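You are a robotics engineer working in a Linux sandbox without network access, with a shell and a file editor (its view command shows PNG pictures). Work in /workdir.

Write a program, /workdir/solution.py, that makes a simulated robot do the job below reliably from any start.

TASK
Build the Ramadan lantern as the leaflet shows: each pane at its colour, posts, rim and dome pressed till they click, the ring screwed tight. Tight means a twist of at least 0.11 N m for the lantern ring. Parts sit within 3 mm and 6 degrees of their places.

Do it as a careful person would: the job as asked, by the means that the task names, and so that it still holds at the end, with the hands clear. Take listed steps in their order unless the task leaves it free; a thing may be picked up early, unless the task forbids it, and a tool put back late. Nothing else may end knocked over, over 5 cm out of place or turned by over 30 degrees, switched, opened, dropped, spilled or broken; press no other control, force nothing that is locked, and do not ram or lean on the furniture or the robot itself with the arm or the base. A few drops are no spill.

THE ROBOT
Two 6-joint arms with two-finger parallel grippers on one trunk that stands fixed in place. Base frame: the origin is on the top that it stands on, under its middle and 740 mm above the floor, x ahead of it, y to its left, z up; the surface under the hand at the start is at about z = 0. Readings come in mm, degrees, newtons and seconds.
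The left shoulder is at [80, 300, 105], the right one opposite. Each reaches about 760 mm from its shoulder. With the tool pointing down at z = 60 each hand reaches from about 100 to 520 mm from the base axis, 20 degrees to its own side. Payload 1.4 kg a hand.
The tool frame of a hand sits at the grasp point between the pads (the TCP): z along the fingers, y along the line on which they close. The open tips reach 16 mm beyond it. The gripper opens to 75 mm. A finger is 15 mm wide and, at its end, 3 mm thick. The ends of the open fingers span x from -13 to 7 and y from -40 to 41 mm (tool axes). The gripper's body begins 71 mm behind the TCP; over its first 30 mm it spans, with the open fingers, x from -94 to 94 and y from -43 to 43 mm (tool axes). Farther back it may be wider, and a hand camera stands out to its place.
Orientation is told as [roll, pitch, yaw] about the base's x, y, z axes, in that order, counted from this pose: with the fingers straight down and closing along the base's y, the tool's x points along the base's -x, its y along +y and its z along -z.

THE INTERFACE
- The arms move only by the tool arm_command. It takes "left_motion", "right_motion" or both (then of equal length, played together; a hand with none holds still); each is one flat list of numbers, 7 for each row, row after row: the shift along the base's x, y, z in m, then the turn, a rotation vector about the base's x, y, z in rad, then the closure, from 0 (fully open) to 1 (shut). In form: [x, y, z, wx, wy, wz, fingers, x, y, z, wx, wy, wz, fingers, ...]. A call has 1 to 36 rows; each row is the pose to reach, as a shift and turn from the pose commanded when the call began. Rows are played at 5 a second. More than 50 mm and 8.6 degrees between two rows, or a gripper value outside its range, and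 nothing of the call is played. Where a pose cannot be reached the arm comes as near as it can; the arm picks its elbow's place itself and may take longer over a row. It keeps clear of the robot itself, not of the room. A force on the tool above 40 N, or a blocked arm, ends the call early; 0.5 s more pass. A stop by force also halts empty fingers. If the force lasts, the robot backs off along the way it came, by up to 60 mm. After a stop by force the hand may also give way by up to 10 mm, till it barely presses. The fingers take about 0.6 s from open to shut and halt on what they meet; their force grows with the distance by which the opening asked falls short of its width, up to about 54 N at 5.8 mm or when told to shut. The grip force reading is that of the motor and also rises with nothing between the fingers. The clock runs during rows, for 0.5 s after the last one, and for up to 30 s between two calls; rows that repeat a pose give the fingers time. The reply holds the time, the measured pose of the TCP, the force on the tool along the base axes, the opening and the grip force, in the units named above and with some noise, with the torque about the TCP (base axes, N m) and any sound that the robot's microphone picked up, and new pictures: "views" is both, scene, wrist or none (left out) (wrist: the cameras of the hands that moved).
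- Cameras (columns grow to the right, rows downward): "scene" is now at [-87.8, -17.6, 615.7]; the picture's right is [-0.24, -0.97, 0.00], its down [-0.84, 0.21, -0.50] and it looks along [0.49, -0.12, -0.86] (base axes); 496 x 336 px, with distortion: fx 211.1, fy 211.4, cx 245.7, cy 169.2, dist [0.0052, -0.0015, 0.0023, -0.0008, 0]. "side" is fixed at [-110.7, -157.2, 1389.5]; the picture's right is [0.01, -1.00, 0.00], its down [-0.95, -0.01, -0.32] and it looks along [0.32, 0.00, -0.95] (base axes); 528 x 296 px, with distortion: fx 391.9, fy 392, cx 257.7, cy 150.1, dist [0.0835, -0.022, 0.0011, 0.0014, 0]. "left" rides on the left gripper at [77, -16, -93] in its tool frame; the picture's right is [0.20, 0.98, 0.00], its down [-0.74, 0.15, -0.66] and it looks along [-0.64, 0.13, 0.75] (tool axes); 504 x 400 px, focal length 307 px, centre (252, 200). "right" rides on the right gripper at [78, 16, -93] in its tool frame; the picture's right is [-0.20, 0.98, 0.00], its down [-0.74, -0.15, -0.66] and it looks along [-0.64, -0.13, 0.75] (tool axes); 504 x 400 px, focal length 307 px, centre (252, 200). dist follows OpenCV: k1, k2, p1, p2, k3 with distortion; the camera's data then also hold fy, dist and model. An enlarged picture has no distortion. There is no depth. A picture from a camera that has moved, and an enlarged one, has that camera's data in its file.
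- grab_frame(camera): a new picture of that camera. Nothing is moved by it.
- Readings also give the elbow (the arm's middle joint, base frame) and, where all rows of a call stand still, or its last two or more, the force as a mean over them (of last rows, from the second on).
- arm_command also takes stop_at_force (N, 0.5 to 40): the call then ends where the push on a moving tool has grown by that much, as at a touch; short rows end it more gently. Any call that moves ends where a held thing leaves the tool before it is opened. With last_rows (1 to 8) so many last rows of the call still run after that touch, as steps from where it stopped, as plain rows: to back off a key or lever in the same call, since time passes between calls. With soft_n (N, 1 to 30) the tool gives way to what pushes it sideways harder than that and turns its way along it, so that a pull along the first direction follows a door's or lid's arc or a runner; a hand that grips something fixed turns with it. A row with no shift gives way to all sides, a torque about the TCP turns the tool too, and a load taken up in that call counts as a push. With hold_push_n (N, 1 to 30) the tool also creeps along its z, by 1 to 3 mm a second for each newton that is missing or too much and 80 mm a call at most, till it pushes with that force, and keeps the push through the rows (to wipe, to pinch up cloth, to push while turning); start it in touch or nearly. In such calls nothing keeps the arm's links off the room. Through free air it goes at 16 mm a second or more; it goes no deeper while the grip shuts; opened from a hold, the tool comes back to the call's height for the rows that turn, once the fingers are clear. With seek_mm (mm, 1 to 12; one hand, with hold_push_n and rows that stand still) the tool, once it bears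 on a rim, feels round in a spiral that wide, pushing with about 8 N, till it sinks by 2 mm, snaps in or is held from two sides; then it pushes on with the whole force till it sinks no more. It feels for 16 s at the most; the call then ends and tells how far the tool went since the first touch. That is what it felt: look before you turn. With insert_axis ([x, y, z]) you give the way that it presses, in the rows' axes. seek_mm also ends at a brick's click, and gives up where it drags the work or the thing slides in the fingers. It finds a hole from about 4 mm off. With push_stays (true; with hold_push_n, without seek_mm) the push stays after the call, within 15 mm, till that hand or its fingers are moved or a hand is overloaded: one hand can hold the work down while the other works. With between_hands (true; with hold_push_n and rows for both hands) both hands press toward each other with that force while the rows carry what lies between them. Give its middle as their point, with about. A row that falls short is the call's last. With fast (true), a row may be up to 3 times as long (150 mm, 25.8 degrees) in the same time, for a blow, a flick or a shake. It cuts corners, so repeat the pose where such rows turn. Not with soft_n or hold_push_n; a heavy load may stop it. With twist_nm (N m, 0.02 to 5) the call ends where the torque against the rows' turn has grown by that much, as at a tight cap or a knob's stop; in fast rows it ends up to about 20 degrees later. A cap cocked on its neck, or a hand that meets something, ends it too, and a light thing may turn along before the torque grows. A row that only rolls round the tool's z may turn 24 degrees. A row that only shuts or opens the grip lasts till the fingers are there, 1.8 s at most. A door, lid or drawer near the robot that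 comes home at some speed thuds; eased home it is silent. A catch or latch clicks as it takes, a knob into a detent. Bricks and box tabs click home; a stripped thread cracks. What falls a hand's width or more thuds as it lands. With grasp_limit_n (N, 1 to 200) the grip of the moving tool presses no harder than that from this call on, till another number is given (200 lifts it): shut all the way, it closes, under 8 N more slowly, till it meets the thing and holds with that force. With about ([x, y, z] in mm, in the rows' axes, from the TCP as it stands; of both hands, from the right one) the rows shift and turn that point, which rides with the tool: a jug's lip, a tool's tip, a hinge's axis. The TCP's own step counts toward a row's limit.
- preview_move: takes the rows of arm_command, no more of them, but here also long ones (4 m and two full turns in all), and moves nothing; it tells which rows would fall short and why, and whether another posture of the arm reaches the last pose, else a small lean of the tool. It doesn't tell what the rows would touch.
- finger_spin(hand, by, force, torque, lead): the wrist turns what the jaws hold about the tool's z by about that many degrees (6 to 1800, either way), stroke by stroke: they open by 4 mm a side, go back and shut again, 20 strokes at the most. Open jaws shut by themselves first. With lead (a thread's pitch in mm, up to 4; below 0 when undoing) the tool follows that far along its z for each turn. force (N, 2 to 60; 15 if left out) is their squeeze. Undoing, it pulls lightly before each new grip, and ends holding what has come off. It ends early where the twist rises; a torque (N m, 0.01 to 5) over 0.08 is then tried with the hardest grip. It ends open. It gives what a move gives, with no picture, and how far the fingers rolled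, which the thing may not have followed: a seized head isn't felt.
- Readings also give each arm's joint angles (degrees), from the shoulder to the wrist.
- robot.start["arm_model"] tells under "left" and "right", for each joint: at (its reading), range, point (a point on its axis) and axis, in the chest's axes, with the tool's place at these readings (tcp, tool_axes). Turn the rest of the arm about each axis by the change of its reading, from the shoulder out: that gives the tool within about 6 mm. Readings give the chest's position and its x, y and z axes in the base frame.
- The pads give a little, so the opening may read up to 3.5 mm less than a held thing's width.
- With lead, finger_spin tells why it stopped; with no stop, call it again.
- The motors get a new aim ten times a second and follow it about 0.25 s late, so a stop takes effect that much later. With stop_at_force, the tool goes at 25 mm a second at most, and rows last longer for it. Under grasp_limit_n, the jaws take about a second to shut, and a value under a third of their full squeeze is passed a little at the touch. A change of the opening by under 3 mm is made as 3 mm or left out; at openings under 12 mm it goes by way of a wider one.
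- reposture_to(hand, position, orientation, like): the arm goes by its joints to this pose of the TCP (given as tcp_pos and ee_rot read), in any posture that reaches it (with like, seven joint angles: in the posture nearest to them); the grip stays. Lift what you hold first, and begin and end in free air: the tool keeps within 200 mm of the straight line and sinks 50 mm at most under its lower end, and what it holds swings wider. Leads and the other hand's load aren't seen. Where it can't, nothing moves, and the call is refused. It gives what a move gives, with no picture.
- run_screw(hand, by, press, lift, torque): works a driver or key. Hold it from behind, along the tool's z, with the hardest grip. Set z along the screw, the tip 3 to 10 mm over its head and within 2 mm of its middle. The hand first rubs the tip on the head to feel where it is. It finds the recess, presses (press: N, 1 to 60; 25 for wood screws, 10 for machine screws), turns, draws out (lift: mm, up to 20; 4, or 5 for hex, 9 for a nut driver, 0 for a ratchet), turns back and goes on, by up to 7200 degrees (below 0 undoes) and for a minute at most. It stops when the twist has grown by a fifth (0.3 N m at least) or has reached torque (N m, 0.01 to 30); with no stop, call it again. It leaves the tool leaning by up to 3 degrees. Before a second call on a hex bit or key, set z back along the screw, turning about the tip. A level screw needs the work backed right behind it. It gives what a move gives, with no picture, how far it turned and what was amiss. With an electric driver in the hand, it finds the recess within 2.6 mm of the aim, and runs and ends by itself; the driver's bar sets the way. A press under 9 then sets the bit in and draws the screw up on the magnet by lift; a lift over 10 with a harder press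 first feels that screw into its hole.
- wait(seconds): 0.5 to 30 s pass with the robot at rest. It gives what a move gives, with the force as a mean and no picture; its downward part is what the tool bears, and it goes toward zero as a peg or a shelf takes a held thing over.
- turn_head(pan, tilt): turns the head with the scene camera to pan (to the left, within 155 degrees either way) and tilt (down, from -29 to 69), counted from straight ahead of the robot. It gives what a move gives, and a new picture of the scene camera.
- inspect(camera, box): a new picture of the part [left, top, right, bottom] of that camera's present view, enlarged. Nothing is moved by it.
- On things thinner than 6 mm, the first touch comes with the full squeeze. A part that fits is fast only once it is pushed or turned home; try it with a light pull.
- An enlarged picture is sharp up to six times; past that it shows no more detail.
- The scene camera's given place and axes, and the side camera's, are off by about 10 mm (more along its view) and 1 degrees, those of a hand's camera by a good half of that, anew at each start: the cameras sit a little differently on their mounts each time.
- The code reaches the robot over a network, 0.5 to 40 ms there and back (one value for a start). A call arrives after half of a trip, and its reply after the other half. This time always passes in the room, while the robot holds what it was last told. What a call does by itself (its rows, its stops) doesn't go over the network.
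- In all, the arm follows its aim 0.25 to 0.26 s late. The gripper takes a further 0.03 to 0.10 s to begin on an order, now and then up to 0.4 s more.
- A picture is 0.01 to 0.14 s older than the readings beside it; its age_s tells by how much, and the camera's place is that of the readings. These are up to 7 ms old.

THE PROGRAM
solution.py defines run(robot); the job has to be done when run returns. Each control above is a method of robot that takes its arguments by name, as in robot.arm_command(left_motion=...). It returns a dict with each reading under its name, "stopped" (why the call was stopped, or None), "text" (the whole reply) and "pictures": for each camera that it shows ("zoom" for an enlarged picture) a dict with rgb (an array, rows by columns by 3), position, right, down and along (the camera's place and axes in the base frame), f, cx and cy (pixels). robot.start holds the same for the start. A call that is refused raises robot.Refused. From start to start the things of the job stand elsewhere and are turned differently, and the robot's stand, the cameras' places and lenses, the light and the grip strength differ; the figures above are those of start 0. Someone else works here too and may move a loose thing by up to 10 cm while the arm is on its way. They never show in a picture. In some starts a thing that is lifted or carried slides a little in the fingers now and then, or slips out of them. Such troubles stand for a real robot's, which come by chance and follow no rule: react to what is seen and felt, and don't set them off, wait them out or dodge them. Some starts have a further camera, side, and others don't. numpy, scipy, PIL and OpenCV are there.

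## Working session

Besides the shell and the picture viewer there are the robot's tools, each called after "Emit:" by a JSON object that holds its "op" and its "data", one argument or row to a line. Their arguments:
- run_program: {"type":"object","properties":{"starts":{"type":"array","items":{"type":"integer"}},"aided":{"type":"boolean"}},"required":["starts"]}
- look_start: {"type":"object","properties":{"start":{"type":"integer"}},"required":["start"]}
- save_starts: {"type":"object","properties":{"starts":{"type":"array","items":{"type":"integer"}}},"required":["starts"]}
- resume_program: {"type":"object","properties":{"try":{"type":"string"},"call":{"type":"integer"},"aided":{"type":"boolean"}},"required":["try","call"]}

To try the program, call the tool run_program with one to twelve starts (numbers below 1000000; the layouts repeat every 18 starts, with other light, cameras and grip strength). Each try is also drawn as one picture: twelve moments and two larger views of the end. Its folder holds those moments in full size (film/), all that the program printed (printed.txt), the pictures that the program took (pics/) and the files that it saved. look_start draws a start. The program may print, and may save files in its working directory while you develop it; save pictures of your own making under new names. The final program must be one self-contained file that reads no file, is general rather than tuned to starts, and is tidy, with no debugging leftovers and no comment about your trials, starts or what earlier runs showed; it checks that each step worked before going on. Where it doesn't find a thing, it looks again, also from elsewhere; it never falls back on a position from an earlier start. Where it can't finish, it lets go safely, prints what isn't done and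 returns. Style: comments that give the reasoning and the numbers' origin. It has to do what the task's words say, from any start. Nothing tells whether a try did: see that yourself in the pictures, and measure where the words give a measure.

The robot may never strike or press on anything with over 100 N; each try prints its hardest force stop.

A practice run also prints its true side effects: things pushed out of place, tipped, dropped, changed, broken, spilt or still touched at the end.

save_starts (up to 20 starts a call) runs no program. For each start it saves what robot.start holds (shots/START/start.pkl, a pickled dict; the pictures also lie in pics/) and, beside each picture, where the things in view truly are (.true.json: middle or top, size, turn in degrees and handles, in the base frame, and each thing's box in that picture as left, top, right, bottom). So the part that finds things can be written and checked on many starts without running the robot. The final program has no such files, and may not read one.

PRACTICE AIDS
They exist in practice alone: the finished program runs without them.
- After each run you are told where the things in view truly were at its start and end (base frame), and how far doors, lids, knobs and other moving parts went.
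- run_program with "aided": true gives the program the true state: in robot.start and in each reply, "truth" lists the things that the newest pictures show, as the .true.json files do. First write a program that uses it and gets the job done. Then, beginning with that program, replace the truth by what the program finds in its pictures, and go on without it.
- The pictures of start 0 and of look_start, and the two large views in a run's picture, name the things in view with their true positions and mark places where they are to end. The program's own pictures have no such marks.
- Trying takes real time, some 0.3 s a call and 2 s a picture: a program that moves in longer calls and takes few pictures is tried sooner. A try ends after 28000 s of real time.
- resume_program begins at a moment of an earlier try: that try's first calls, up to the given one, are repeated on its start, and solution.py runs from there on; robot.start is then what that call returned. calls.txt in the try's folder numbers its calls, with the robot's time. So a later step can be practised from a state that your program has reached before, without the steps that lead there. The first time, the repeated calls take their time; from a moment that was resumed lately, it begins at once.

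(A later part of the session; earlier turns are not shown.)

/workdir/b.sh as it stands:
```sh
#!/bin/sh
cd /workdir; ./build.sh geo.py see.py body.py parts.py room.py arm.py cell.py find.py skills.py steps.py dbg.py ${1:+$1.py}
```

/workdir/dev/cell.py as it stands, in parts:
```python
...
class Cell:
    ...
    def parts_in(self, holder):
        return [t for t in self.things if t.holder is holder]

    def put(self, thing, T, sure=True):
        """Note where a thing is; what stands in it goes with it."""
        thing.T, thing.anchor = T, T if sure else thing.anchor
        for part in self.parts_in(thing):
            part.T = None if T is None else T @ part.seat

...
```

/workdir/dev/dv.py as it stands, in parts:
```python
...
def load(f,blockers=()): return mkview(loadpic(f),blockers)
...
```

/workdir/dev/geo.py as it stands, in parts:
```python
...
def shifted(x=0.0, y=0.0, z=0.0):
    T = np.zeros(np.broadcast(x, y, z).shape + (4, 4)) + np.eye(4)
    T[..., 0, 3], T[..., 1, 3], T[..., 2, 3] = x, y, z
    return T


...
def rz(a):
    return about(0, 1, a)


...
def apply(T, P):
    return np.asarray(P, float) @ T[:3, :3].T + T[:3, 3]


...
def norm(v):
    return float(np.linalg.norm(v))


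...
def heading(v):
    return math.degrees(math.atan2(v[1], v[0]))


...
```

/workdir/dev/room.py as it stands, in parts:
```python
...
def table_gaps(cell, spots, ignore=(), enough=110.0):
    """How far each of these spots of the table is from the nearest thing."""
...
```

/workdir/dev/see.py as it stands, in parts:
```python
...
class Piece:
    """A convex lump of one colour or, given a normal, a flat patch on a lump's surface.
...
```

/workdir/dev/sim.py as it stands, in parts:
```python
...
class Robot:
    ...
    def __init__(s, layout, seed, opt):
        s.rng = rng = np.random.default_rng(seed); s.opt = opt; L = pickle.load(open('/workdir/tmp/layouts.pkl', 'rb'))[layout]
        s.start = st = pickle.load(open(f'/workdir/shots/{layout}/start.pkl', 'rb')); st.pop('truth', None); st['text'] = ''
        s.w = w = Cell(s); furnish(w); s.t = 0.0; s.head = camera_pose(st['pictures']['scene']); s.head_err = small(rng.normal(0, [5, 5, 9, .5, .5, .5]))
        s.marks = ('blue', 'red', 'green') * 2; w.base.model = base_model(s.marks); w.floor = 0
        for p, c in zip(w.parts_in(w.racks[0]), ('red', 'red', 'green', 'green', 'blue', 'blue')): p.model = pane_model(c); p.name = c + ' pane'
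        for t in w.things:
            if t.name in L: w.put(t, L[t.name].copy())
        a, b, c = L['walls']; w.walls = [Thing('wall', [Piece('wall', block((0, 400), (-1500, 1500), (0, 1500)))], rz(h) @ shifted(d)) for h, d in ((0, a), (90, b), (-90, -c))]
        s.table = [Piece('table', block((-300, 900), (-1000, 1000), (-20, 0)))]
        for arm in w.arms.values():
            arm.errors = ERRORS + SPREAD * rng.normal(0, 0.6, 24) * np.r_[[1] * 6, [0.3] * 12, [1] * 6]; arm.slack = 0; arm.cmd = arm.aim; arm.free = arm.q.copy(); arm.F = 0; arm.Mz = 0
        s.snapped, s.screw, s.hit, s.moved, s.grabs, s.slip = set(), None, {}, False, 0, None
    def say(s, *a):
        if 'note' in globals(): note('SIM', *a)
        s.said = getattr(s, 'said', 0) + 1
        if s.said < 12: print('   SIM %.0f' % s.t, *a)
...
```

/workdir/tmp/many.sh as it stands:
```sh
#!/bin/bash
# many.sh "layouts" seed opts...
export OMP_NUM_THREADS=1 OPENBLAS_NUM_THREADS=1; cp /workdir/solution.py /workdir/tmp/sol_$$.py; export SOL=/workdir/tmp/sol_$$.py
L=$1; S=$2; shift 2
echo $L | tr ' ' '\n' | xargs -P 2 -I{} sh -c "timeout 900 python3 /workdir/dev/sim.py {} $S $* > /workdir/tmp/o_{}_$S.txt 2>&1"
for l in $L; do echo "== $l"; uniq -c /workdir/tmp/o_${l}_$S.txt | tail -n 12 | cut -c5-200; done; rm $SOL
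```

```bash
cd /workdir && python3 - <<'E'
import pickle,numpy as np
L=pickle.load(open('tmp/layouts.pkl','rb'))
for k,v in L.items(): print(k,*[n+str(v[n][:2,3].round()) for n in('dome','ring','pane rack','post rack')], round(np.degrees(np.arctan2(*v['pane rack'][1::-1,0]))))
E
python3 - <<'E'
s=open('/workdir/dev/sim.py').read()
if 'def scatter' not in s:
    s=s.replace("        s.table = [Piece(","        if opt.get('rand'): s.scatter(L)\n        s.table = [Piece(")
    s=s.replace("    def say(s, *a):","""    def scatter(s, L):
        w, rng = s.w, np.random.default_rng(s.rng.integers(1 << 30)); dy = L['post rack'][1, 3] + 60; by = {t.name: t for t in w.things}
        boxes = {'base': (185, 340, -190, -60), 'pane rack': (370, 482, 190, 262), 'rim': (185, 340, 15, 125), 'dome': (190, 390, -480, -230), 'candle': (120, 522, -120, 400), 'crown': (170, 385, -615, -190), 'ring': (170, 400, -625, -190)}
        while True:
            for n in boxes: w.put(by[n], shifted(-5000, 0, 0))
            for n, (x0, x1, y0, y1) in boxes.items():
                t = by[n]; own = [t] + w.parts_in(t)
                for _ in range(200):
                    T = shifted(rng.uniform(x0, x1), rng.uniform(y0, y1) + dy) @ rz(rng.uniform(-22, 11) if 'rack' in n else rng.uniform(0, 360)) @ (np.eye(4) if 'rack' in n else t.rests[0])
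                    if n == 'candle' and T[1, 3] < 80 + dy and rng.uniform() < 0.7: continue
                    P = apply(T, t.skin) * (1, 1, 0)
                    if table_gaps(w, P, own + ([] if 'rack' not in n else [])).min() > (3 if 'rack' in n else 12) and table_gaps(w, T[None, :3, 3] * (1, 1, 0), own)[0] > 5 and min(np.linalg.norm(P - (20, y, 0), axis=1).min() for y in (300, -300)) > 110: break
                else: break
                w.put(t, T)
            else: break
        print('LAYOUT', *['%s %d %d' % (n, *by[n].T[:2, 3]) for n in boxes], 'yaw %d' % heading(by['pane rack'].T[:, 0]))
    def say(s, *a):""")
    open('/workdir/dev/sim.py','w').write(s)
E
./b.sh; time tmp/many.sh "0 8" 101 rand=1
```

```text
0 dome[ 260. -406.] ring[ 377. -480.] pane rack[479. 203.] post rack[453. -60.] -7
1 dome[ 341. -299.] ring[ 332. -424.] pane rack[453. 243.] post rack[453. -60.] 2
2 dome[ 262. -387.] ring[ 261. -569.] pane rack[472. 198.] post rack[453. -60.] -3
3 dome[ 166. -161.] ring[ 265. -303.] pane rack[452. 399.] post rack[453. 140.] -11
4 dome[ 321. -324.] ring[ 202. -382.] pane rack[478. 204.] post rack[453. -60.] 2
7 dome[ 324. -329.] ring[ 149. -348.] pane rack[448. 248.] post rack[453. -60.] 0
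8 dome[ 159. -168.] ring[ 174. -435.] pane rack[453. 243.] post rack[453. -10.] 0
9 dome[ 219. -313.] ring[ 178. -416.] pane rack[458. 224.] post rack[453. -60.] 6
10 dome[ 338. -230.] ring[ 252. -454.] pane rack[444. 270.] post rack[448.  -9.] 5
13 dome[ 290. -341.] ring[ 294. -472.] pane rack[376. 258.] post rack[443.  -9.] -9
15 dome[ 244. -278.] ring[ 374. -448.] pane rack[400. 307.] post rack[453. -10.] -22
17 dome[ 248. -294.] ring[ 348. -365.] pane rack[448. 240.] post rack[453. -60.] 1
== 0
  1 LAYOUT base 279 -101 pane rack 408 235 rim 270 46 dome 301 -382 candle 221 206 crown 187 -351 ring 275 -564 yaw -19
  1    SIM 710 HIT right rim -1.7 ball 19 
  1 BUILT
  1 real 269 sim 1119 calls 868 arm 101 pics 31
  1 RESULT 0 101 in base: 17 snapped 8 twist 0.28
== 8
  1 LAYOUT base 279 -51 pane rack 408 285 rim 270 96 dome 301 -332 candle 221 256 crown 187 -301 ring 275 -514 yaw -19
  1    SIM 0 HIT left red pane -2.5 ball 47 
  1    SIM 0 HIT left green pane -3.9 ball 42 
  1    SIM 686 HIT left rim -1.5 ball 19 
  1 BUILT
  1 real 270 sim 1089 calls 864 arm 100 pics 30
  1 RESULT 8 101 in base: 17 snapped 8 twist 0.27
real	4m30.199s
user	8m47.328s
sys	0m4.428s
```

```bash
cd /workdir && mkdir -p tmp/batch && cat > tmp/batch.sh <<'E'
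#!/bin/bash
# batch.sh first last : random layouts in the mini-sim
export OMP_NUM_THREADS=1 OPENBLAS_NUM_THREADS=1; cp /workdir/solution.py /workdir/tmp/sol_b$1.py; export SOL=/workdir/tmp/sol_b$1.py
python3 - $1 $2 <<'P' | xargs -P 2 -L 1 sh -c 'nice -n 19 timeout 2400 python3 /workdir/dev/sim.py "$@" > /workdir/tmp/batch/$2.txt 2>&1; echo "ARGS $@" >> /workdir/tmp/batch/$2.txt; rm -f /workdir/simruns/$1_$2/m0*.pkl' x
import sys,random
for s in range(int(sys.argv[1]),int(sys.argv[2])+1):
    r=random.Random(s); o=['rand=1']
    if r.random()<.4: o.append('slide=0.2')
    if r.random()<.4: o.append('drop='+r.choice(['candle','red_pane','post','post','rim','dome','crown','ring']))
    if r.random()<.4: o.append('move='+r.choice(['candle','rim','dome','crown','ring','base']))
    print(r.choice([0,1,2,3,4,7,8,9,10,15,17]),s,*o)
P
E
chmod +x tmp/batch.sh; df -h /workdir | tail -1; du -sh runs simruns; nohup setsid tmp/batch.sh 200 235 > /dev/null 2>&1 &
sleep 2
```

```text
/dev/vda        252G  4.6G   77G   6% /
3.0G	runs
46M	simruns
```

Emit:
{"op": "run_program", "data": {
  "starts": [1072,1073,1074,1075,1076,1077,1078,1079,1080,1081,1082,1083]
}}

```text
start 1072: the program ran to its end; ended at 1622 s after 1022 calls; force stops 0; side effects: none; picture: runs/060_start1072/film.png
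truly, at the start (base frame, mm): lantern base middle [247.0, -101.0, 19.0], turned 174.0 degrees; lantern candle middle [515.0, 198.0, 29.0], turned 5.0 degrees; red pane middle [434.0, 369.0, 56.0], turned 5.0 degrees; green pane middle [442.0, 290.0, 56.0], turned 5.0 degrees; blue pane middle [450.0, 210.0, 56.0], turned 5.0 degrees; red pane middle [438.0, 330.0, 56.0], turned 5.0 degrees; green pane middle [446.0, 250.0, 56.0], turned 5.0 degrees; blue pane middle [453.0, 170.0, 56.0], turned 5.0 degrees; lantern crown middle [324.0, -412.0, 6.0], turned -75.0 degrees; lantern post middle [451.0, 91.0, 54.0], turned -91.0 degrees; lantern post middle [450.0, 51.0, 54.0], turned -91.0 degrees; lantern post middle [449.0, 11.0, 54.0], turned -91.0 degrees; lantern post middle [448.0, -29.0, 54.0], turned -91.0 degrees; lantern post middle [447.0, -69.0, 54.0], turned -91.0 degrees; lantern post middle [446.0, -109.0, 54.0], turned -91.0 degrees; lantern rim middle [279.0, 132.0, 8.0], turned 151.0 degrees
truly, at the end (base frame, mm): lantern base middle [199.0, -8.0, 19.0], turned 174.0 degrees; lantern candle middle [199.0, -9.0, 45.0], turned 38.0 degrees; red pane middle [193.0, -56.0, 67.0], turned -6.0 degrees; green pane middle [238.0, -37.0, 67.0], turned -126.0 degrees; blue pane middle [243.0, 11.0, 67.0], turned -66.0 degrees; red pane middle [204.0, 40.0, 67.0], turned -6.0 degrees; green pane middle [160.0, 21.0, 67.0], turned -127.0 degrees; blue pane middle [154.0, -27.0, 67.0], turned -66.0 degrees; lantern crown middle [198.0, -9.0, 208.0], turned 9.0 degrees; lantern post middle [176.0, 43.0, 79.0], turned -129.0 degrees; lantern post middle [232.0, 37.0, 79.0], turned -85.0 degrees; lantern post middle [143.0, -2.0, 79.0], turned -172.0 degrees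; lantern post middle [254.0, -14.0, 79.0], turned -65.0 degrees; lantern post middle [166.0, -53.0, 79.0], turned -65.0 degrees; lantern post middle [221.0, -60.0, 79.0], turned -96.0 degrees; lantern rim middle [199.0, -8.0, 128.0], turned 114.0 degrees
dome: the dome is not seen in its place
ring: the right arm fell short: stopped in row 9 (right hand): the held thing left the tool; the commanded pose is now the measured one
ring: the right arm fell short: stopped in row 3 (right hand): the held thing left the tool; the commanded pose is now the measured one
BUILT
real 3439 sim 1622 calls 1022 arm 2803 pics 340

start 1073: the program ran to its end; ended at 1532 s after 970 calls; force stops 0; side effects: none; picture: runs/060_start1073/film.png
truly, at the start (base frame, mm): lantern base middle [290.0, -122.0, 19.0], turned -9.0 degrees; lantern candle middle [357.0, 276.0, 29.0], turned -131.0 degrees; red pane middle [449.0, 298.0, 56.0], turned 2.0 degrees; green pane middle [451.0, 218.0, 56.0], turned 2.0 degrees; blue pane middle [453.0, 138.0, 56.0], turned 2.0 degrees; red pane middle [450.0, 258.0, 56.0], turned 2.0 degrees; green pane middle [452.0, 178.0, 56.0], turned 2.0 degrees; blue pane middle [455.0, 98.0, 56.0], turned 2.0 degrees; lantern crown middle [332.0, -314.0, 6.0], turned 132.0 degrees; lantern post middle [453.0, 40.0, 54.0], turned -90.0 degrees; lantern post middle [453.0, 0.0, 54.0], turned -90.0 degrees; lantern post middle [453.0, -40.0, 54.0], turned -90.0 degrees; lantern post middle [453.0, -80.0, 54.0], turned -90.0 degrees; lantern post middle [453.0, -120.0, 54.0], turned -90.0 degrees; lantern post middle [453.0, -160.0, 54.0], turned -90.0 degrees; lantern rim middle [266.0, 87.0, 8.0], turned -120.0 degrees
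truly, at the end (base frame, mm): lantern base middle [232.0, 22.0, 19.0], turned -1.0 degrees; lantern candle middle [231.0, 22.0, 45.0], turned 32.0 degrees; red pane middle [231.0, -26.0, 67.0], turned -1.0 degrees; green pane middle [273.0, -3.0, 67.0], turned -121.0 degrees; blue pane middle [274.0, 46.0, 67.0], turned -61.0 degrees; red pane middle [233.0, 71.0, 67.0], turned -1.0 degrees; green pane middle [188.0, 49.0, 67.0], turned -121.0 degrees; blue pane middle [190.0, -2.0, 67.0], turned -60.0 degrees; lantern crown middle [232.0, 23.0, 208.0], turned -163.0 degrees; lantern post middle [204.0, 71.0, 79.0], turned -117.0 degrees; lantern post middle [176.0, 23.0, 79.0], turned -120.0 degrees; lantern post middle [260.0, 70.0, 79.0], turned -76.0 degrees; lantern post middle [203.0, -26.0, 79.0], turned -61.0 degrees; lantern post middle [288.0, 22.0, 79.0], turned -32.0 degrees; lantern post middle [259.0, -27.0, 79.0], turned -92.0 degrees; lantern rim middle [232.0, 22.0, 128.0], turned -121.0 degrees
BUILT
real 3230 sim 1532 calls 970 arm 2656 pics 301

start 1074: the program ran to its end; ended at 1819 s after 1148 calls; force stops 0; side effects: none; picture: runs/060_start1074/film.png
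truly, at the start (base frame, mm): lantern base middle [335.0, -110.0, 19.0], turned -87.0 degrees; lantern candle middle [337.0, 400.0, 29.0], turned -149.0 degrees; red pane middle [461.0, 346.0, 56.0], turned 10.0 degrees; green pane middle [475.0, 268.0, 56.0], turned 10.0 degrees; blue pane middle [488.0, 189.0, 56.0], turned 10.0 degrees; red pane middle [468.0, 307.0, 56.0], turned 10.0 degrees; green pane middle [481.0, 228.0, 56.0], turned 10.0 degrees; blue pane middle [495.0, 149.0, 56.0], turned 10.0 degrees; lantern crown middle [174.0, -211.0, 6.0], turned -109.0 degrees; lantern post middle [452.0, 92.0, 54.0], turned -92.0 degrees; lantern post middle [451.0, 52.0, 54.0], turned -92.0 degrees; lantern post middle [449.0, 12.0, 54.0], turned -92.0 degrees; lantern post middle [448.0, -28.0, 54.0], turned -92.0 degrees; lantern post middle [447.0, -68.0, 54.0], turned -92.0 degrees; lantern post middle [445.0, -108.0, 54.0], turned -92.0 degrees; lantern rim middle [295.0, 138.0, 8.0], turned 111.0 degrees
truly, at the end (base frame, mm): lantern base middle [190.0, 2.0, 19.0], turned -67.0 degrees; lantern candle middle [190.0, 1.0, 45.0], turned 85.0 degrees; red pane middle [237.0, 22.0, 67.0], turned -67.0 degrees; green pane middle [184.0, -46.0, 67.0], turned -7.0 degrees; blue pane middle [226.0, -25.0, 67.0], turned -127.0 degrees; red pane middle [145.0, -17.0, 67.0], turned -67.0 degrees; green pane middle [196.0, 50.0, 67.0], turned -7.0 degrees; blue pane middle [151.0, 31.0, 67.0], turned -127.0 degrees; lantern crown middle [189.0, 2.0, 208.0], turned -120.0 degrees; lantern post middle [168.0, 53.0, 79.0], turned -147.0 degrees; lantern post middle [134.0, 9.0, 79.0], turned -146.0 degrees; lantern post middle [224.0, 46.0, 79.0], turned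 -97.0 degrees; lantern post middle [156.0, -43.0, 79.0], turned -81.0 degrees; lantern post middle [245.0, -5.0, 79.0], turned -53.0 degrees; lantern post middle [211.0, -50.0, 79.0], turned 96.0 degrees; lantern rim middle [190.0, 2.0, 128.0], turned 53.0 degrees
post: the post is not seen in the hand
BUILT
real 3843 sim 1819 calls 1148 arm 3205 pics 347

start 1075: the program ran to its end; ended at 659 s after 407 calls; force stops 0; side effects: none; picture: runs/060_start1075/film.png
truly, at the start (base frame, mm): lantern base middle [186.0, -69.0, 19.0], turned 11.0 degrees; lantern candle middle [310.0, -28.0, 29.0], turned 124.0 degrees; red pane middle [392.0, 357.0, 56.0], turned -9.0 degrees; green pane middle [379.0, 278.0, 56.0], turned -9.0 degrees; blue pane middle [367.0, 199.0, 56.0], turned -9.0 degrees; red pane middle [385.0, 318.0, 56.0], turned -9.0 degrees; green pane middle [373.0, 239.0, 56.0], turned -9.0 degrees; blue pane middle [360.0, 160.0, 56.0], turned -9.0 degrees; lantern crown middle [310.0, -143.0, 6.0], turned -81.0 degrees; lantern post middle [450.0, 91.0, 54.0], turned -94.0 degrees; lantern post middle [447.0, 51.0, 54.0], turned -94.0 degrees; lantern post middle [444.0, 11.0, 54.0], turned -94.0 degrees; lantern post middle [442.0, -29.0, 54.0], turned -94.0 degrees; lantern post middle [439.0, -69.0, 54.0], turned -94.0 degrees; lantern post middle [437.0, -109.0, 54.0], turned -94.0 degrees; lantern rim middle [221.0, 149.0, 8.0], turned -86.0 degrees
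truly, at the end (base frame, mm): lantern base middle [188.0, -16.0, 19.0], turned -4.0 degrees; lantern candle middle [187.0, -16.0, 45.0], turned 138.0 degrees; red pane middle [183.0, -65.0, 67.0], turned -5.0 degrees; green pane middle [227.0, -43.0, 67.0], turned -124.0 degrees; blue pane middle [144.0, -36.0, 67.0], turned -65.0 degrees; red pane middle [191.0, 33.0, 67.0], turned -5.0 degrees; green pane middle [148.0, 12.0, 67.0], turned -124.0 degrees; blue pane middle [231.0, 6.0, 67.0], turned -65.0 degrees; lantern crown middle [310.0, -143.0, 6.0], turned -81.0 degrees; lantern post middle [450.0, 91.0, 54.0], turned -94.0 degrees; lantern post middle [447.0, 51.0, 54.0], turned -94.0 degrees; lantern post middle [444.0, 11.0, 54.0], turned -94.0 degrees; lantern post middle [442.0, -29.0, 54.0], turned -94.0 degrees; lantern post middle [439.0, -69.0, 54.0], turned -94.0 degrees; lantern post middle [437.0, -109.0, 54.0], turned -94.0 degrees; lantern rim middle [221.0, 149.0, 8.0], turned -86.0 degrees
post rack: the right arm finds no free way
post rack: the right arm finds no free way
post: the fingers missed the post
post: the right arm finds no free way
post: the right arm finds no free way
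post: the right arm finds no free way
post: the right arm finds no free way
post: the right arm finds no free way
post: the right arm finds no free way
post: the right arm finds no free way
GAVE UP no success with the post in 8 tries
real 1302 sim 659 calls 407 arm 905 pics 158

start 1076: the program ran to its end; ended at 1806 s after 1116 calls; force stops 0; side effects: none; picture: runs/060_start1076/film.png
truly, at the start (base frame, mm): lantern base middle [289.0, -129.0, 19.0], turned -33.0 degrees; lantern candle middle [265.0, 252.0, 29.0], turned -8.0 degrees; red pane middle [460.0, 327.0, 56.0], turned 6.0 degrees; green pane middle [468.0, 247.0, 56.0], turned 6.0 degrees; blue pane middle [476.0, 167.0, 56.0], turned 6.0 degrees; red pane middle [464.0, 287.0, 56.0], turned 6.0 degrees; green pane middle [472.0, 207.0, 56.0], turned 6.0 degrees; blue pane middle [480.0, 128.0, 56.0], turned 6.0 degrees; lantern crown middle [329.0, -506.0, 6.0], turned -92.0 degrees; lantern post middle [453.0, 40.0, 54.0], turned -90.0 degrees; lantern post middle [453.0, 0.0, 54.0], turned -90.0 degrees; lantern post middle [453.0, -40.0, 54.0], turned -90.0 degrees; lantern post middle [453.0, -80.0, 54.0], turned -90.0 degrees; lantern post middle [453.0, -120.0, 54.0], turned -90.0 degrees; lantern post middle [453.0, -160.0, 54.0], turned -90.0 degrees; lantern rim middle [272.0, 106.0, 8.0], turned -155.0 degrees
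truly, at the end (base frame, mm): lantern base middle [195.0, 54.0, 19.0], turned -61.0 degrees; lantern candle middle [194.0, 54.0, 45.0], turned -62.0 degrees; red pane middle [152.0, 31.0, 67.0], turned -61.0 degrees; green pane middle [194.0, 8.0, 67.0], turned -1.0 degrees; blue pane middle [236.0, 29.0, 67.0], turned -121.0 degrees; red pane middle [237.0, 77.0, 67.0], turned -61.0 degrees; green pane middle [196.0, 102.0, 67.0], turned -1.0 degrees; blue pane middle [153.0, 79.0, 67.0], turned -121.0 degrees; lantern crown middle [194.0, 54.0, 208.0], turned 5.0 degrees; lantern post middle [168.0, 103.0, 79.0], turned 175.0 degrees; lantern post middle [139.0, 55.0, 79.0], turned -60.0 degrees; lantern post middle [224.0, 102.0, 79.0], turned -13.0 degrees; lantern post middle [166.0, 6.0, 79.0], turned -58.0 degrees; lantern rim middle [195.0, 54.0, 128.0], turned 179.0 degrees; lantern dome middle [195.0, 54.0, 175.0], turned -62.0 degrees; lantern ring middle [195.0, 54.0, 241.0], turned 179.0 degrees
base: the base is not at its site
post: the right arm cannot follow a straight line there
post: the right arm cannot follow a straight line there
BUILT
real 3784 sim 1806 calls 1116 arm 3115 pics 336

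start 1077: the program ran to its end; ended at 1600 s after 989 calls; force stops 0; side effects: none; picture: runs/060_start1077/film.png
truly, at the start (base frame, mm): lantern base middle [313.0, -78.0, 19.0], turned -109.0 degrees; lantern candle middle [509.0, 359.0, 29.0], turned 2.0 degrees; red pane middle [437.0, 400.0, 56.0], turned -22.0 degrees; green pane middle [407.0, 325.0, 56.0], turned -22.0 degrees; blue pane middle [377.0, 251.0, 56.0], turned -22.0 degrees; red pane middle [422.0, 363.0, 56.0], turned -22.0 degrees; green pane middle [392.0, 288.0, 56.0], turned -22.0 degrees; blue pane middle [362.0, 214.0, 56.0], turned -22.0 degrees; lantern crown middle [195.0, -419.0, 6.0], turned -41.0 degrees; lantern post middle [453.0, 90.0, 54.0], turned -90.0 degrees; lantern post middle [453.0, 50.0, 54.0], turned -90.0 degrees; lantern post middle [453.0, 10.0, 54.0], turned -90.0 degrees; lantern post middle [453.0, -30.0, 54.0], turned -90.0 degrees; lantern post middle [453.0, -70.0, 54.0], turned -90.0 degrees; lantern post middle [453.0, -110.0, 54.0], turned -90.0 degrees; lantern rim middle [335.0, 100.0, 8.0], turned -90.0 degrees
truly, at the end (base frame, mm): lantern base middle [192.0, 13.0, 19.0], turned -127.0 degrees; lantern candle middle [192.0, 13.0, 45.0], turned -94.0 degrees; red pane middle [229.0, -14.0, 67.0], turned -127.0 degrees; green pane middle [148.0, -6.0, 67.0], turned -66.0 degrees; blue pane middle [187.0, -35.0, 67.0], turned -6.0 degrees; red pane middle [154.0, 42.0, 67.0], turned -127.0 degrees; green pane middle [237.0, 32.0, 67.0], turned -66.0 degrees; blue pane middle [198.0, 64.0, 67.0], turned -7.0 degrees; lantern crown middle [193.0, 13.0, 208.0], turned 74.0 degrees; lantern post middle [170.0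, 64.0, 79.0], turned -117.0 degrees; lantern post middle [226.0, 58.0, 79.0], turned -95.0 degrees; lantern post middle [137.0, 19.0, 79.0], turned -142.0 degrees; lantern post middle [248.0, 6.0, 79.0], turned -37.0 degrees; lantern post middle [159.0, -32.0, 79.0], turned -65.0 degrees; lantern post middle [215.0, -39.0, 79.0], turned -10.0 degrees; lantern rim middle [192.0, 13.0, 128.0], turned -127.0 degrees
post: the right arm fell short: stopped in row 7 (right hand): the held thing left the tool; the commanded pose is now the measured one
ring: the left arm cannot follow a straight line there
BUILT
real 3462 sim 1600 calls 989 arm 2883 pics 303

start 1078: the program ran to its end; ended at 1656 s after 1007 calls; force stops 0; side effects: none; picture: runs/060_start1078/film.png
truly, at the start (base frame, mm): lantern base middle [330.0, -135.0, 19.0], turned -90.0 degrees; lantern candle middle [284.0, 222.0, 29.0], turned 12.0 degrees; red pane middle [459.0, 322.0, 56.0], turned -2.0 degrees; green pane middle [456.0, 242.0, 56.0], turned -2.0 degrees; blue pane middle [453.0, 162.0, 56.0], turned -2.0 degrees; red pane middle [458.0, 282.0, 56.0], turned -2.0 degrees; green pane middle [455.0, 202.0, 56.0], turned -2.0 degrees; blue pane middle [451.0, 122.0, 56.0], turned -2.0 degrees; lantern crown middle [286.0, -419.0, 6.0], turned -9.0 degrees; lantern post middle [451.0, 41.0, 54.0], turned -91.0 degrees; lantern post middle [450.0, 1.0, 54.0], turned -91.0 degrees; lantern post middle [449.0, -39.0, 54.0], turned -91.0 degrees; lantern post middle [449.0, -79.0, 54.0], turned -91.0 degrees; lantern post middle [448.0, -119.0, 54.0], turned -91.0 degrees; lantern post middle [448.0, -159.0, 54.0], turned -91.0 degrees; lantern rim middle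 [257.0, 70.0, 8.0], turned 175.0 degrees
truly, at the end (base frame, mm): lantern base middle [218.0, 32.0, 19.0], turned -119.0 degrees; lantern candle middle [219.0, 32.0, 45.0], turned -34.0 degrees; red pane middle [176.0, 56.0, 67.0], turned -119.0 degrees; green pane middle [260.0, 57.0, 67.0], turned -59.0 degrees; blue pane middle [217.0, 78.0, 67.0], turned 1.0 degrees; red pane middle [261.0, 9.0, 67.0], turned -119.0 degrees; green pane middle [177.0, 7.0, 67.0], turned -58.0 degrees; blue pane middle [219.0, -16.0, 67.0], turned 1.0 degrees; lantern crown middle [219.0, 32.0, 208.0], turned 82.0 degrees; lantern post middle [189.0, 80.0, 79.0], turned -105.0 degrees; lantern post middle [162.0, 31.0, 79.0], turned -121.0 degrees; lantern post middle [245.0, 81.0, 79.0], turned -71.0 degrees; lantern post middle [191.0, -17.0, 79.0], turned -59.0 degrees; lantern post middle [274.0, 33.0, 79.0], turned -30.0 degrees; lantern post middle [247.0, -16.0, 79.0], turned -75.0 degrees; lantern rim middle [218.0, 32.0, 128.0], turned -179.0 degrees
BUILT
real 3544 sim 1656 calls 1007 arm 2939 pics 322

start 1079: the program ran to its end; ended at 1759 s after 1096 calls; force stops 0; side effects: none; picture: runs/060_start1079/film.png
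truly, at the start (base frame, mm): lantern base middle [315.0, -125.0, 19.0], turned -100.0 degrees; lantern candle middle [518.0, 267.0, 29.0], turned 108.0 degrees; red pane middle [446.0, 340.0, 56.0], turned 1.0 degrees; green pane middle [448.0, 260.0, 56.0], turned 1.0 degrees; blue pane middle [450.0, 180.0, 56.0], turned 1.0 degrees; red pane middle [447.0, 300.0, 56.0], turned 1.0 degrees; green pane middle [449.0, 220.0, 56.0], turned 1.0 degrees; blue pane middle [451.0, 140.0, 56.0], turned 1.0 degrees; lantern crown middle [352.0, -279.0, 6.0], turned -8.0 degrees; lantern post middle [453.0, 40.0, 54.0], turned -90.0 degrees; lantern post middle [453.0, 0.0, 54.0], turned -90.0 degrees; lantern post middle [453.0, -40.0, 54.0], turned -90.0 degrees; lantern post middle [453.0, -80.0, 54.0], turned -90.0 degrees; lantern post middle [453.0, -120.0, 54.0], turned -90.0 degrees; lantern post middle [453.0, -160.0, 54.0], turned -90.0 degrees; lantern rim middle [189.0, 49.0, 8.0], turned 7.0 degrees
truly, at the end (base frame, mm): lantern base middle [232.0, 30.0, 19.0], turned -119.0 degrees; lantern candle middle [232.0, 31.0, 45.0], turned 10.0 degrees; red pane middle [190.0, 54.0, 67.0], turned -119.0 degrees; green pane middle [274.0, 55.0, 67.0], turned -59.0 degrees; blue pane middle [232.0, 79.0, 67.0], turned 0.0 degrees; red pane middle [274.0, 6.0, 67.0], turned -120.0 degrees; green pane middle [191.0, 5.0, 67.0], turned -59.0 degrees; blue pane middle [233.0, -18.0, 67.0], turned 1.0 degrees; lantern crown middle [232.0, 30.0, 208.0], turned 54.0 degrees; lantern post middle [204.0, 78.0, 79.0], turned 121.0 degrees; lantern post middle [176.0, 29.0, 79.0], turned -49.0 degrees; lantern post middle [205.0, -19.0, 79.0], turned -58.0 degrees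; lantern rim middle [232.0, 30.0, 128.0], turned 1.0 degrees; lantern dome middle [232.0, 30.0, 175.0], turned -180.0 degrees; lantern ring middle [232.0, 30.0, 241.0], turned 177.0 degrees; lantern leaflet middle [485.0, -429.0, 147.0], turned -91.0 degrees
post: the left arm fell short: stopped in row 3 (left hand): the arm was blocked (forearm on something outside); the commanded pose is now the measured one
BUILT
real 3655 sim 1759 calls 1096 arm 3055 pics 313

start 1080: the program ran to its end; ended at 1510 s after 959 calls; force stops 0; side effects: none; picture: runs/060_start1080/film.png
truly, at the start (base frame, mm): lantern base middle [305.0, -109.0, 19.0], turned -88.0 degrees; lantern candle middle [269.0, 176.0, 29.0], turned -149.0 degrees; red pane middle [491.0, 302.0, 56.0], turned -7.0 degrees; green pane middle [481.0, 223.0, 56.0], turned -7.0 degrees; blue pane middle [472.0, 143.0, 56.0], turned -7.0 degrees; red pane middle [486.0, 262.0, 56.0], turned -7.0 degrees; green pane middle [477.0, 183.0, 56.0], turned -7.0 degrees; blue pane middle [467.0, 104.0, 56.0], turned -7.0 degrees; lantern crown middle [304.0, -291.0, 6.0], turned 144.0 degrees; lantern post middle [453.0, 40.0, 54.0], turned -90.0 degrees; lantern post middle [453.0, 0.0, 54.0], turned -90.0 degrees; lantern post middle [453.0, -40.0, 54.0], turned -90.0 degrees; lantern post middle [453.0, -80.0, 54.0], turned -90.0 degrees; lantern post middle [453.0, -120.0, 54.0], turned -90.0 degrees; lantern post middle [453.0, -160.0, 54.0], turned -90.0 degrees; lantern rim middle [195.0, 69.0, 8.0], turned 10.0 degrees
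truly, at the end (base frame, mm): lantern base middle [209.0, 21.0, 19.0], turned -63.0 degrees; lantern candle middle [209.0, 22.0, 45.0], turned 90.0 degrees; red pane middle [253.0, 43.0, 67.0], turned -62.0 degrees; green pane middle [207.0, -27.0, 67.0], turned -2.0 degrees; blue pane middle [250.0, -5.0, 67.0], turned -123.0 degrees; red pane middle [169.0, 0.0, 67.0], turned -63.0 degrees; green pane middle [212.0, 70.0, 67.0], turned -3.0 degrees; blue pane middle [169.0, 48.0, 67.0], turned -123.0 degrees; lantern crown middle [210.0, 22.0, 208.0], turned -167.0 degrees; lantern post middle [184.0, 71.0, 79.0], turned -117.0 degrees; lantern post middle [153.0, 24.0, 79.0], turned -46.0 degrees; lantern post middle [240.0, 68.0, 79.0], turned -64.0 degrees; lantern post middle [179.0, -26.0, 79.0], turned -63.0 degrees; lantern post middle [265.0, 19.0, 79.0], turned -34.0 degrees; lantern post middle [235.0, -28.0, 79.0], turned -91.0 degrees; lantern rim middle [209.0, 21.0, 128.0], turned -3.0 degrees
rim: the rim is not where it was
BUILT
real 3148 sim 1510 calls 959 arm 2614 pics 292

start 1081: the program ran to its end; ended at 1609 s after 1024 calls; force stops 0; side effects: none; picture: runs/060_start1081/film.png
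truly, at the start (base frame, mm): lantern base middle [302.0, -129.0, 19.0], turned 74.0 degrees; lantern candle middle [433.0, 89.0, 29.0], turned 12.0 degrees; red pane middle [449.0, 343.0, 56.0], turned 2.0 degrees; green pane middle [452.0, 263.0, 56.0], turned 2.0 degrees; blue pane middle [455.0, 183.0, 56.0], turned 2.0 degrees; red pane middle [450.0, 303.0, 56.0], turned 2.0 degrees; green pane middle [453.0, 223.0, 56.0], turned 2.0 degrees; blue pane middle [457.0, 143.0, 56.0], turned 2.0 degrees; lantern crown middle [249.0, -297.0, 6.0], turned 169.0 degrees; lantern post middle [453.0, 40.0, 54.0], turned -90.0 degrees; lantern post middle [453.0, 0.0, 54.0], turned -90.0 degrees; lantern post middle [453.0, -40.0, 54.0], turned -90.0 degrees; lantern post middle [453.0, -80.0, 54.0], turned -90.0 degrees; lantern post middle [453.0, -120.0, 54.0], turned -90.0 degrees; lantern post middle [453.0, -160.0, 54.0], turned -90.0 degrees; lantern rim middle [288.0, 89.0, 8.0], turned -101.0 degrees
truly, at the end (base frame, mm): lantern base middle [215.0, 25.0, 19.0], turned 58.0 degrees; lantern candle middle [215.0, 24.0, 45.0], turned 16.0 degrees; red pane middle [256.0, -1.0, 67.0], turned -122.0 degrees; green pane middle [172.0, 2.0, 67.0], turned -61.0 degrees; blue pane middle [214.0, -24.0, 67.0], turned -2.0 degrees; red pane middle [174.0, 50.0, 67.0], turned -122.0 degrees; green pane middle [258.0, 47.0, 67.0], turned -62.0 degrees; blue pane middle [216.0, 73.0, 67.0], turned -2.0 degrees; lantern crown middle [216.0, 25.0, 208.0], turned -95.0 degrees; lantern post middle [189.0, 74.0, 79.0], turned -106.0 degrees; lantern post middle [159.0, 26.0, 79.0], turned -49.0 degrees; lantern post middle [245.0, 72.0, 79.0], turned -47.0 degrees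; lantern post middle [186.0, -23.0, 79.0], turned -24.0 degrees; lantern post middle [271.0, 23.0, 79.0], turned -31.0 degrees; lantern post middle [242.0, -25.0, 79.0], turned -79.0 degrees; lantern rim middle [215.0, 25.0, 128.0], turned -122.0 degrees
post: the right arm fell short: stopped in row 7 (right hand): the held thing left the tool; the commanded pose is now the measured one
ring: the right arm fell short: stopped in row 5 (right hand): the held thing left the tool; the commanded pose is now the measured one
BUILT
real 3349 sim 1609 calls 1024 arm 2768 pics 315

start 1082: the program ran to its end; ended at 1724 s after 1077 calls; force stops 0; side effects: none; picture: runs/060_start1082/film.png
truly, at the start (base frame, mm): lantern base middle [262.0, -160.0, 19.0], turned 87.0 degrees; lantern candle middle [375.0, 224.0, 29.0], turned 178.0 degrees; red pane middle [477.0, 298.0, 56.0], turned -3.0 degrees; green pane middle [473.0, 218.0, 56.0], turned -3.0 degrees; blue pane middle [469.0, 138.0, 56.0], turned -3.0 degrees; red pane middle [475.0, 258.0, 56.0], turned -3.0 degrees; green pane middle [471.0, 178.0, 56.0], turned -3.0 degrees; blue pane middle [467.0, 98.0, 56.0], turned -3.0 degrees; lantern crown middle [373.0, -533.0, 6.0], turned 126.0 degrees; lantern post middle [453.0, 40.0, 54.0], turned -90.0 degrees; lantern post middle [453.0, 0.0, 54.0], turned -90.0 degrees; lantern post middle [453.0, -40.0, 54.0], turned -90.0 degrees; lantern post middle [453.0, -80.0, 54.0], turned -90.0 degrees; lantern post middle [453.0, -120.0, 54.0], turned -90.0 degrees; lantern post middle [453.0, -160.0, 54.0], turned -90.0 degrees; lantern rim middle [278.0, 38.0, 8.0], turned -92.0 degrees
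truly, at the end (base frame, mm): lantern base middle [191.0, 8.0, 19.0], turned 112.0 degrees; lantern candle middle [191.0, 8.0, 45.0], turned -171.0 degrees; red pane middle [236.0, 26.0, 67.0], turned -68.0 degrees; green pane middle [198.0, 56.0, 67.0], turned -8.0 degrees; blue pane middle [153.0, 38.0, 67.0], turned -128.0 degrees; red pane middle [146.0, -10.0, 67.0], turned -68.0 degrees; green pane middle [184.0, -40.0, 67.0], turned -8.0 degrees; blue pane middle [229.0, -22.0, 67.0], turned -128.0 degrees; lantern crown middle [191.0, 8.0, 208.0], turned -161.0 degrees; lantern post middle [171.0, 60.0, 79.0], turned -116.0 degrees; lantern post middle [136.0, 16.0, 79.0], turned -129.0 degrees; lantern post middle [226.0, 52.0, 79.0], turned -79.0 degrees; lantern post middle [156.0, -36.0, 79.0], turned 7.0 degrees; lantern post middle [247.0, 0.0, 79.0], turned -23.0 degrees; lantern rim middle [191.0, 8.0, 128.0], turned -129.0 degrees; lantern dome middle [191.0, 8.0, 175.0], turned 112.0 degrees
base: the base is not at its site
BUILT
real 3733 sim 1724 calls 1077 arm 3123 pics 342

start 1083: the program ran to its end; ended at 1504 s after 978 calls; force stops 0; side effects: none; picture: runs/060_start1083/film.png
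truly, at the start (base frame, mm): lantern base middle [257.0, 16.0, 19.0], turned 168.0 degrees; lantern candle middle [284.0, 441.0, 29.0], turned 124.0 degrees; red pane middle [471.0, 497.0, 56.0], turned -11.0 degrees; green pane middle [456.0, 419.0, 56.0], turned -11.0 degrees; blue pane middle [441.0, 340.0, 56.0], turned -11.0 degrees; red pane middle [464.0, 458.0, 56.0], turned -11.0 degrees; green pane middle [448.0, 379.0, 56.0], turned -11.0 degrees; blue pane middle [433.0, 301.0, 56.0], turned -11.0 degrees; lantern crown middle [352.0, -250.0, 6.0], turned -19.0 degrees; lantern post middle [453.0, 240.0, 54.0], turned -90.0 degrees; lantern post middle [453.0, 200.0, 54.0], turned -90.0 degrees; lantern post middle [453.0, 160.0, 54.0], turned -90.0 degrees; lantern post middle [453.0, 120.0, 54.0], turned -90.0 degrees; lantern post middle [453.0, 80.0, 54.0], turned -90.0 degrees; lantern post middle [453.0, 40.0, 54.0], turned -90.0 degrees; lantern rim middle [230.0, 259.0, 8.0], turned 95.0 degrees
truly, at the end (base frame, mm): lantern base middle [236.0, 24.0, 19.0], turned 179.0 degrees; lantern candle middle [236.0, 24.0, 45.0], turned 26.0 degrees; red pane middle [237.0, 72.0, 67.0], turned -2.0 degrees; green pane middle [277.0, -2.0, 67.0], turned -121.0 degrees; blue pane middle [278.0, 46.0, 67.0], turned -61.0 degrees; red pane middle [234.0, -25.0, 67.0], turned -1.0 degrees; green pane middle [194.0, 48.0, 67.0], turned -121.0 degrees; blue pane middle [193.0, 0.0, 67.0], turned -61.0 degrees; lantern crown middle [236.0, 24.0, 208.0], turned 38.0 degrees; lantern post middle [209.0, 73.0, 79.0], turned -136.0 degrees; lantern post middle [180.0, 25.0, 79.0], turned -166.0 degrees; lantern post middle [265.0, 71.0, 79.0], turned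 -121.0 degrees; lantern post middle [207.0, -24.0, 79.0], turned -106.0 degrees; lantern post middle [292.0, 22.0, 79.0], turned -166.0 degrees; lantern post middle [263.0, -26.0, 79.0], turned -108.0 degrees; lantern rim middle [236.0, 24.0, 128.0], turned -1.0 degrees
crown: the crown is not where it was
BUILT
real 3236 sim 1504 calls 978 arm 2637 pics 330
```

```bash
cd /workdir; awk '/===== set_part post 0/,0' runs/060_start1075/log.txt | cut -c1-260 | awk 'NR<=8 || !/ pull /' | head -70; grep " wall " runs/060_start1075/log.txt | grep -v "\[" | tail -3
```

```text
c387 ===== set_part post 0 611.80 
c388 see scene base [190.8 -12.9 -0.2 -0.5 -0.1 -4.3] [-0.23 0.99 -0.73 -0.28 -0.17 -0.11] 0.62 220 #173@388
c389 see scene rim [223.5 151.7 -1 0.2 0.4 34.2] [1.04 -0.78 -1.04 0.22 0.43 -0.01] 0.81 209 #174@389
c390 see scene dome [297.2 -335.5 0 0 0 -29.6] [0 0 0 0 0 0.] 0.00 0 #175@390
c391 see scene crown [313.5 -139.7 0.5 -0 -0.1 -20.7] [0.11 -0.4 0.45 -0.04 -0.1 0.] 1.00 53 #176@391
c392 see scene ring [303.3 -466.5 13.3 -102 -0 76.4] [0 0 0 0 0 -0.] 0.00 0 #177@392
c392 ===== pull post rack 0 611.80 
c392 TROUBLE post rack the right arm finds no free way route:837 < route:836 < route:836 < travel:1004 < turn_to:1402 < look_over:1409 < pull_rack:2140 
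c393 TROUBLE post rack the right arm finds no free way route:837 < route:836 < route:836 < travel:1004 < park:1018 < park:1080 < head_views:1414 
c395 see left post rack [444.5 -3.2 -1.4 -0.2 -0.2 176.5] [1 -1.26 -1.44 -0.23 -0.18 -0.11] 0.95 452 #178@395
c395 grasp post left [-9.6 0 106.8 180 50 180.] [-42.9 28.6 83.3 20.2 -15.6 -13.7] 
c395 route 22.00 100 2 3 
c397 see left post [439.4 -101.6 3 -0.1 -0 -63.5] [-0.78 1.52 -0.16 -0.08 -0.32 -0.] 1.00 120 #179@397
c399 see left post [438.6 -102.9 2.7 -0.2 -0.4 -63.5] [0.76 -1.29 -0.28 -0.05 -0.33 -0.] 0.97 150 #180@399
c403 at grasp [6.3 0.2 3.3 0 0.6 -0.1] 
c404 closed 0.00 45.90 
c406 TROUBLE post the fingers missed the post take:1632 < grab:1668 < fetch:2216 < set_post:2255 < set_part:2586 < guarded:2707 
c406 ===== set_part post 1 653.30 
c406 route 22.00 100 1 3 
c407 TROUBLE post the right arm finds no free way route:837 < route:836 < route:836 < travel:1004 < turn_to:1402 < look_over:1409 < recover:1977 
c407 ===== set_part post 2 659.40 
c407 TROUBLE post the right arm finds no free way route:837 < route:836 < route:836 < travel:1004 < turn_to:1402 < look_over:1409 < recover:1977 
c407 ===== set_part post 3 659.40 
c407 TROUBLE post the right arm finds no free way route:837 < route:836 < route:836 < travel:1004 < turn_to:1402 < look_over:1409 < recover:1977 
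c407 ===== set_part post 4 659.40 
c407 TROUBLE post the right arm finds no free way route:837 < route:836 < route:836 < travel:1004 < turn_to:1402 < look_over:1409 < recover:1977 
c407 ===== set_part post 5 659.40 
c407 TROUBLE post the right arm finds no free way route:837 < route:836 < route:836 < travel:1004 < turn_to:1402 < look_over:1409 < recover:1977 
c407 ===== set_part post 6 659.40 
c407 TROUBLE post the right arm finds no free way route:837 < route:836 < route:836 < travel:1004 < turn_to:1402 < look_over:1409 < recover:1977 
c407 ===== set_part post 7 659.40 
c407 TROUBLE post the right arm finds no free way route:837 < route:836 < route:836 < travel:1004 < turn_to:1402 < look_over:1409 < recover:1977 
c407 GAVE UP no success with the post in 8 tries 
c94 wall 1.00 502.00 36.62 
c94 wall 90.00 480.00 62.30 
c94 wall -91.00 646.00 18.10 
```

```bash
cd /workdir && for f in tmp/batch/*.txt; do echo "$(basename $f .txt): $(grep -E 'BUILT|GAVE|CRASH' $f | tr '\n' ' ' | cut -c1-150) | $(grep ARGS $f | cut -c6-) | hits $(grep HIT $f | grep -v 'SIM 0 ' | grep -v 'rim -' | wc -l) troubles $(grep -c '^[a-z ]*: ' $f)"; done
```

```text
*:  |  | hits 0 troubles grep: tmp/batch/*.txt: No such file or directory
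grep: tmp/batch/*.txt: No such file or directory
grep: tmp/batch/*.txt: No such file or directory
grep: tmp/batch/*.txt: No such file or directory
```

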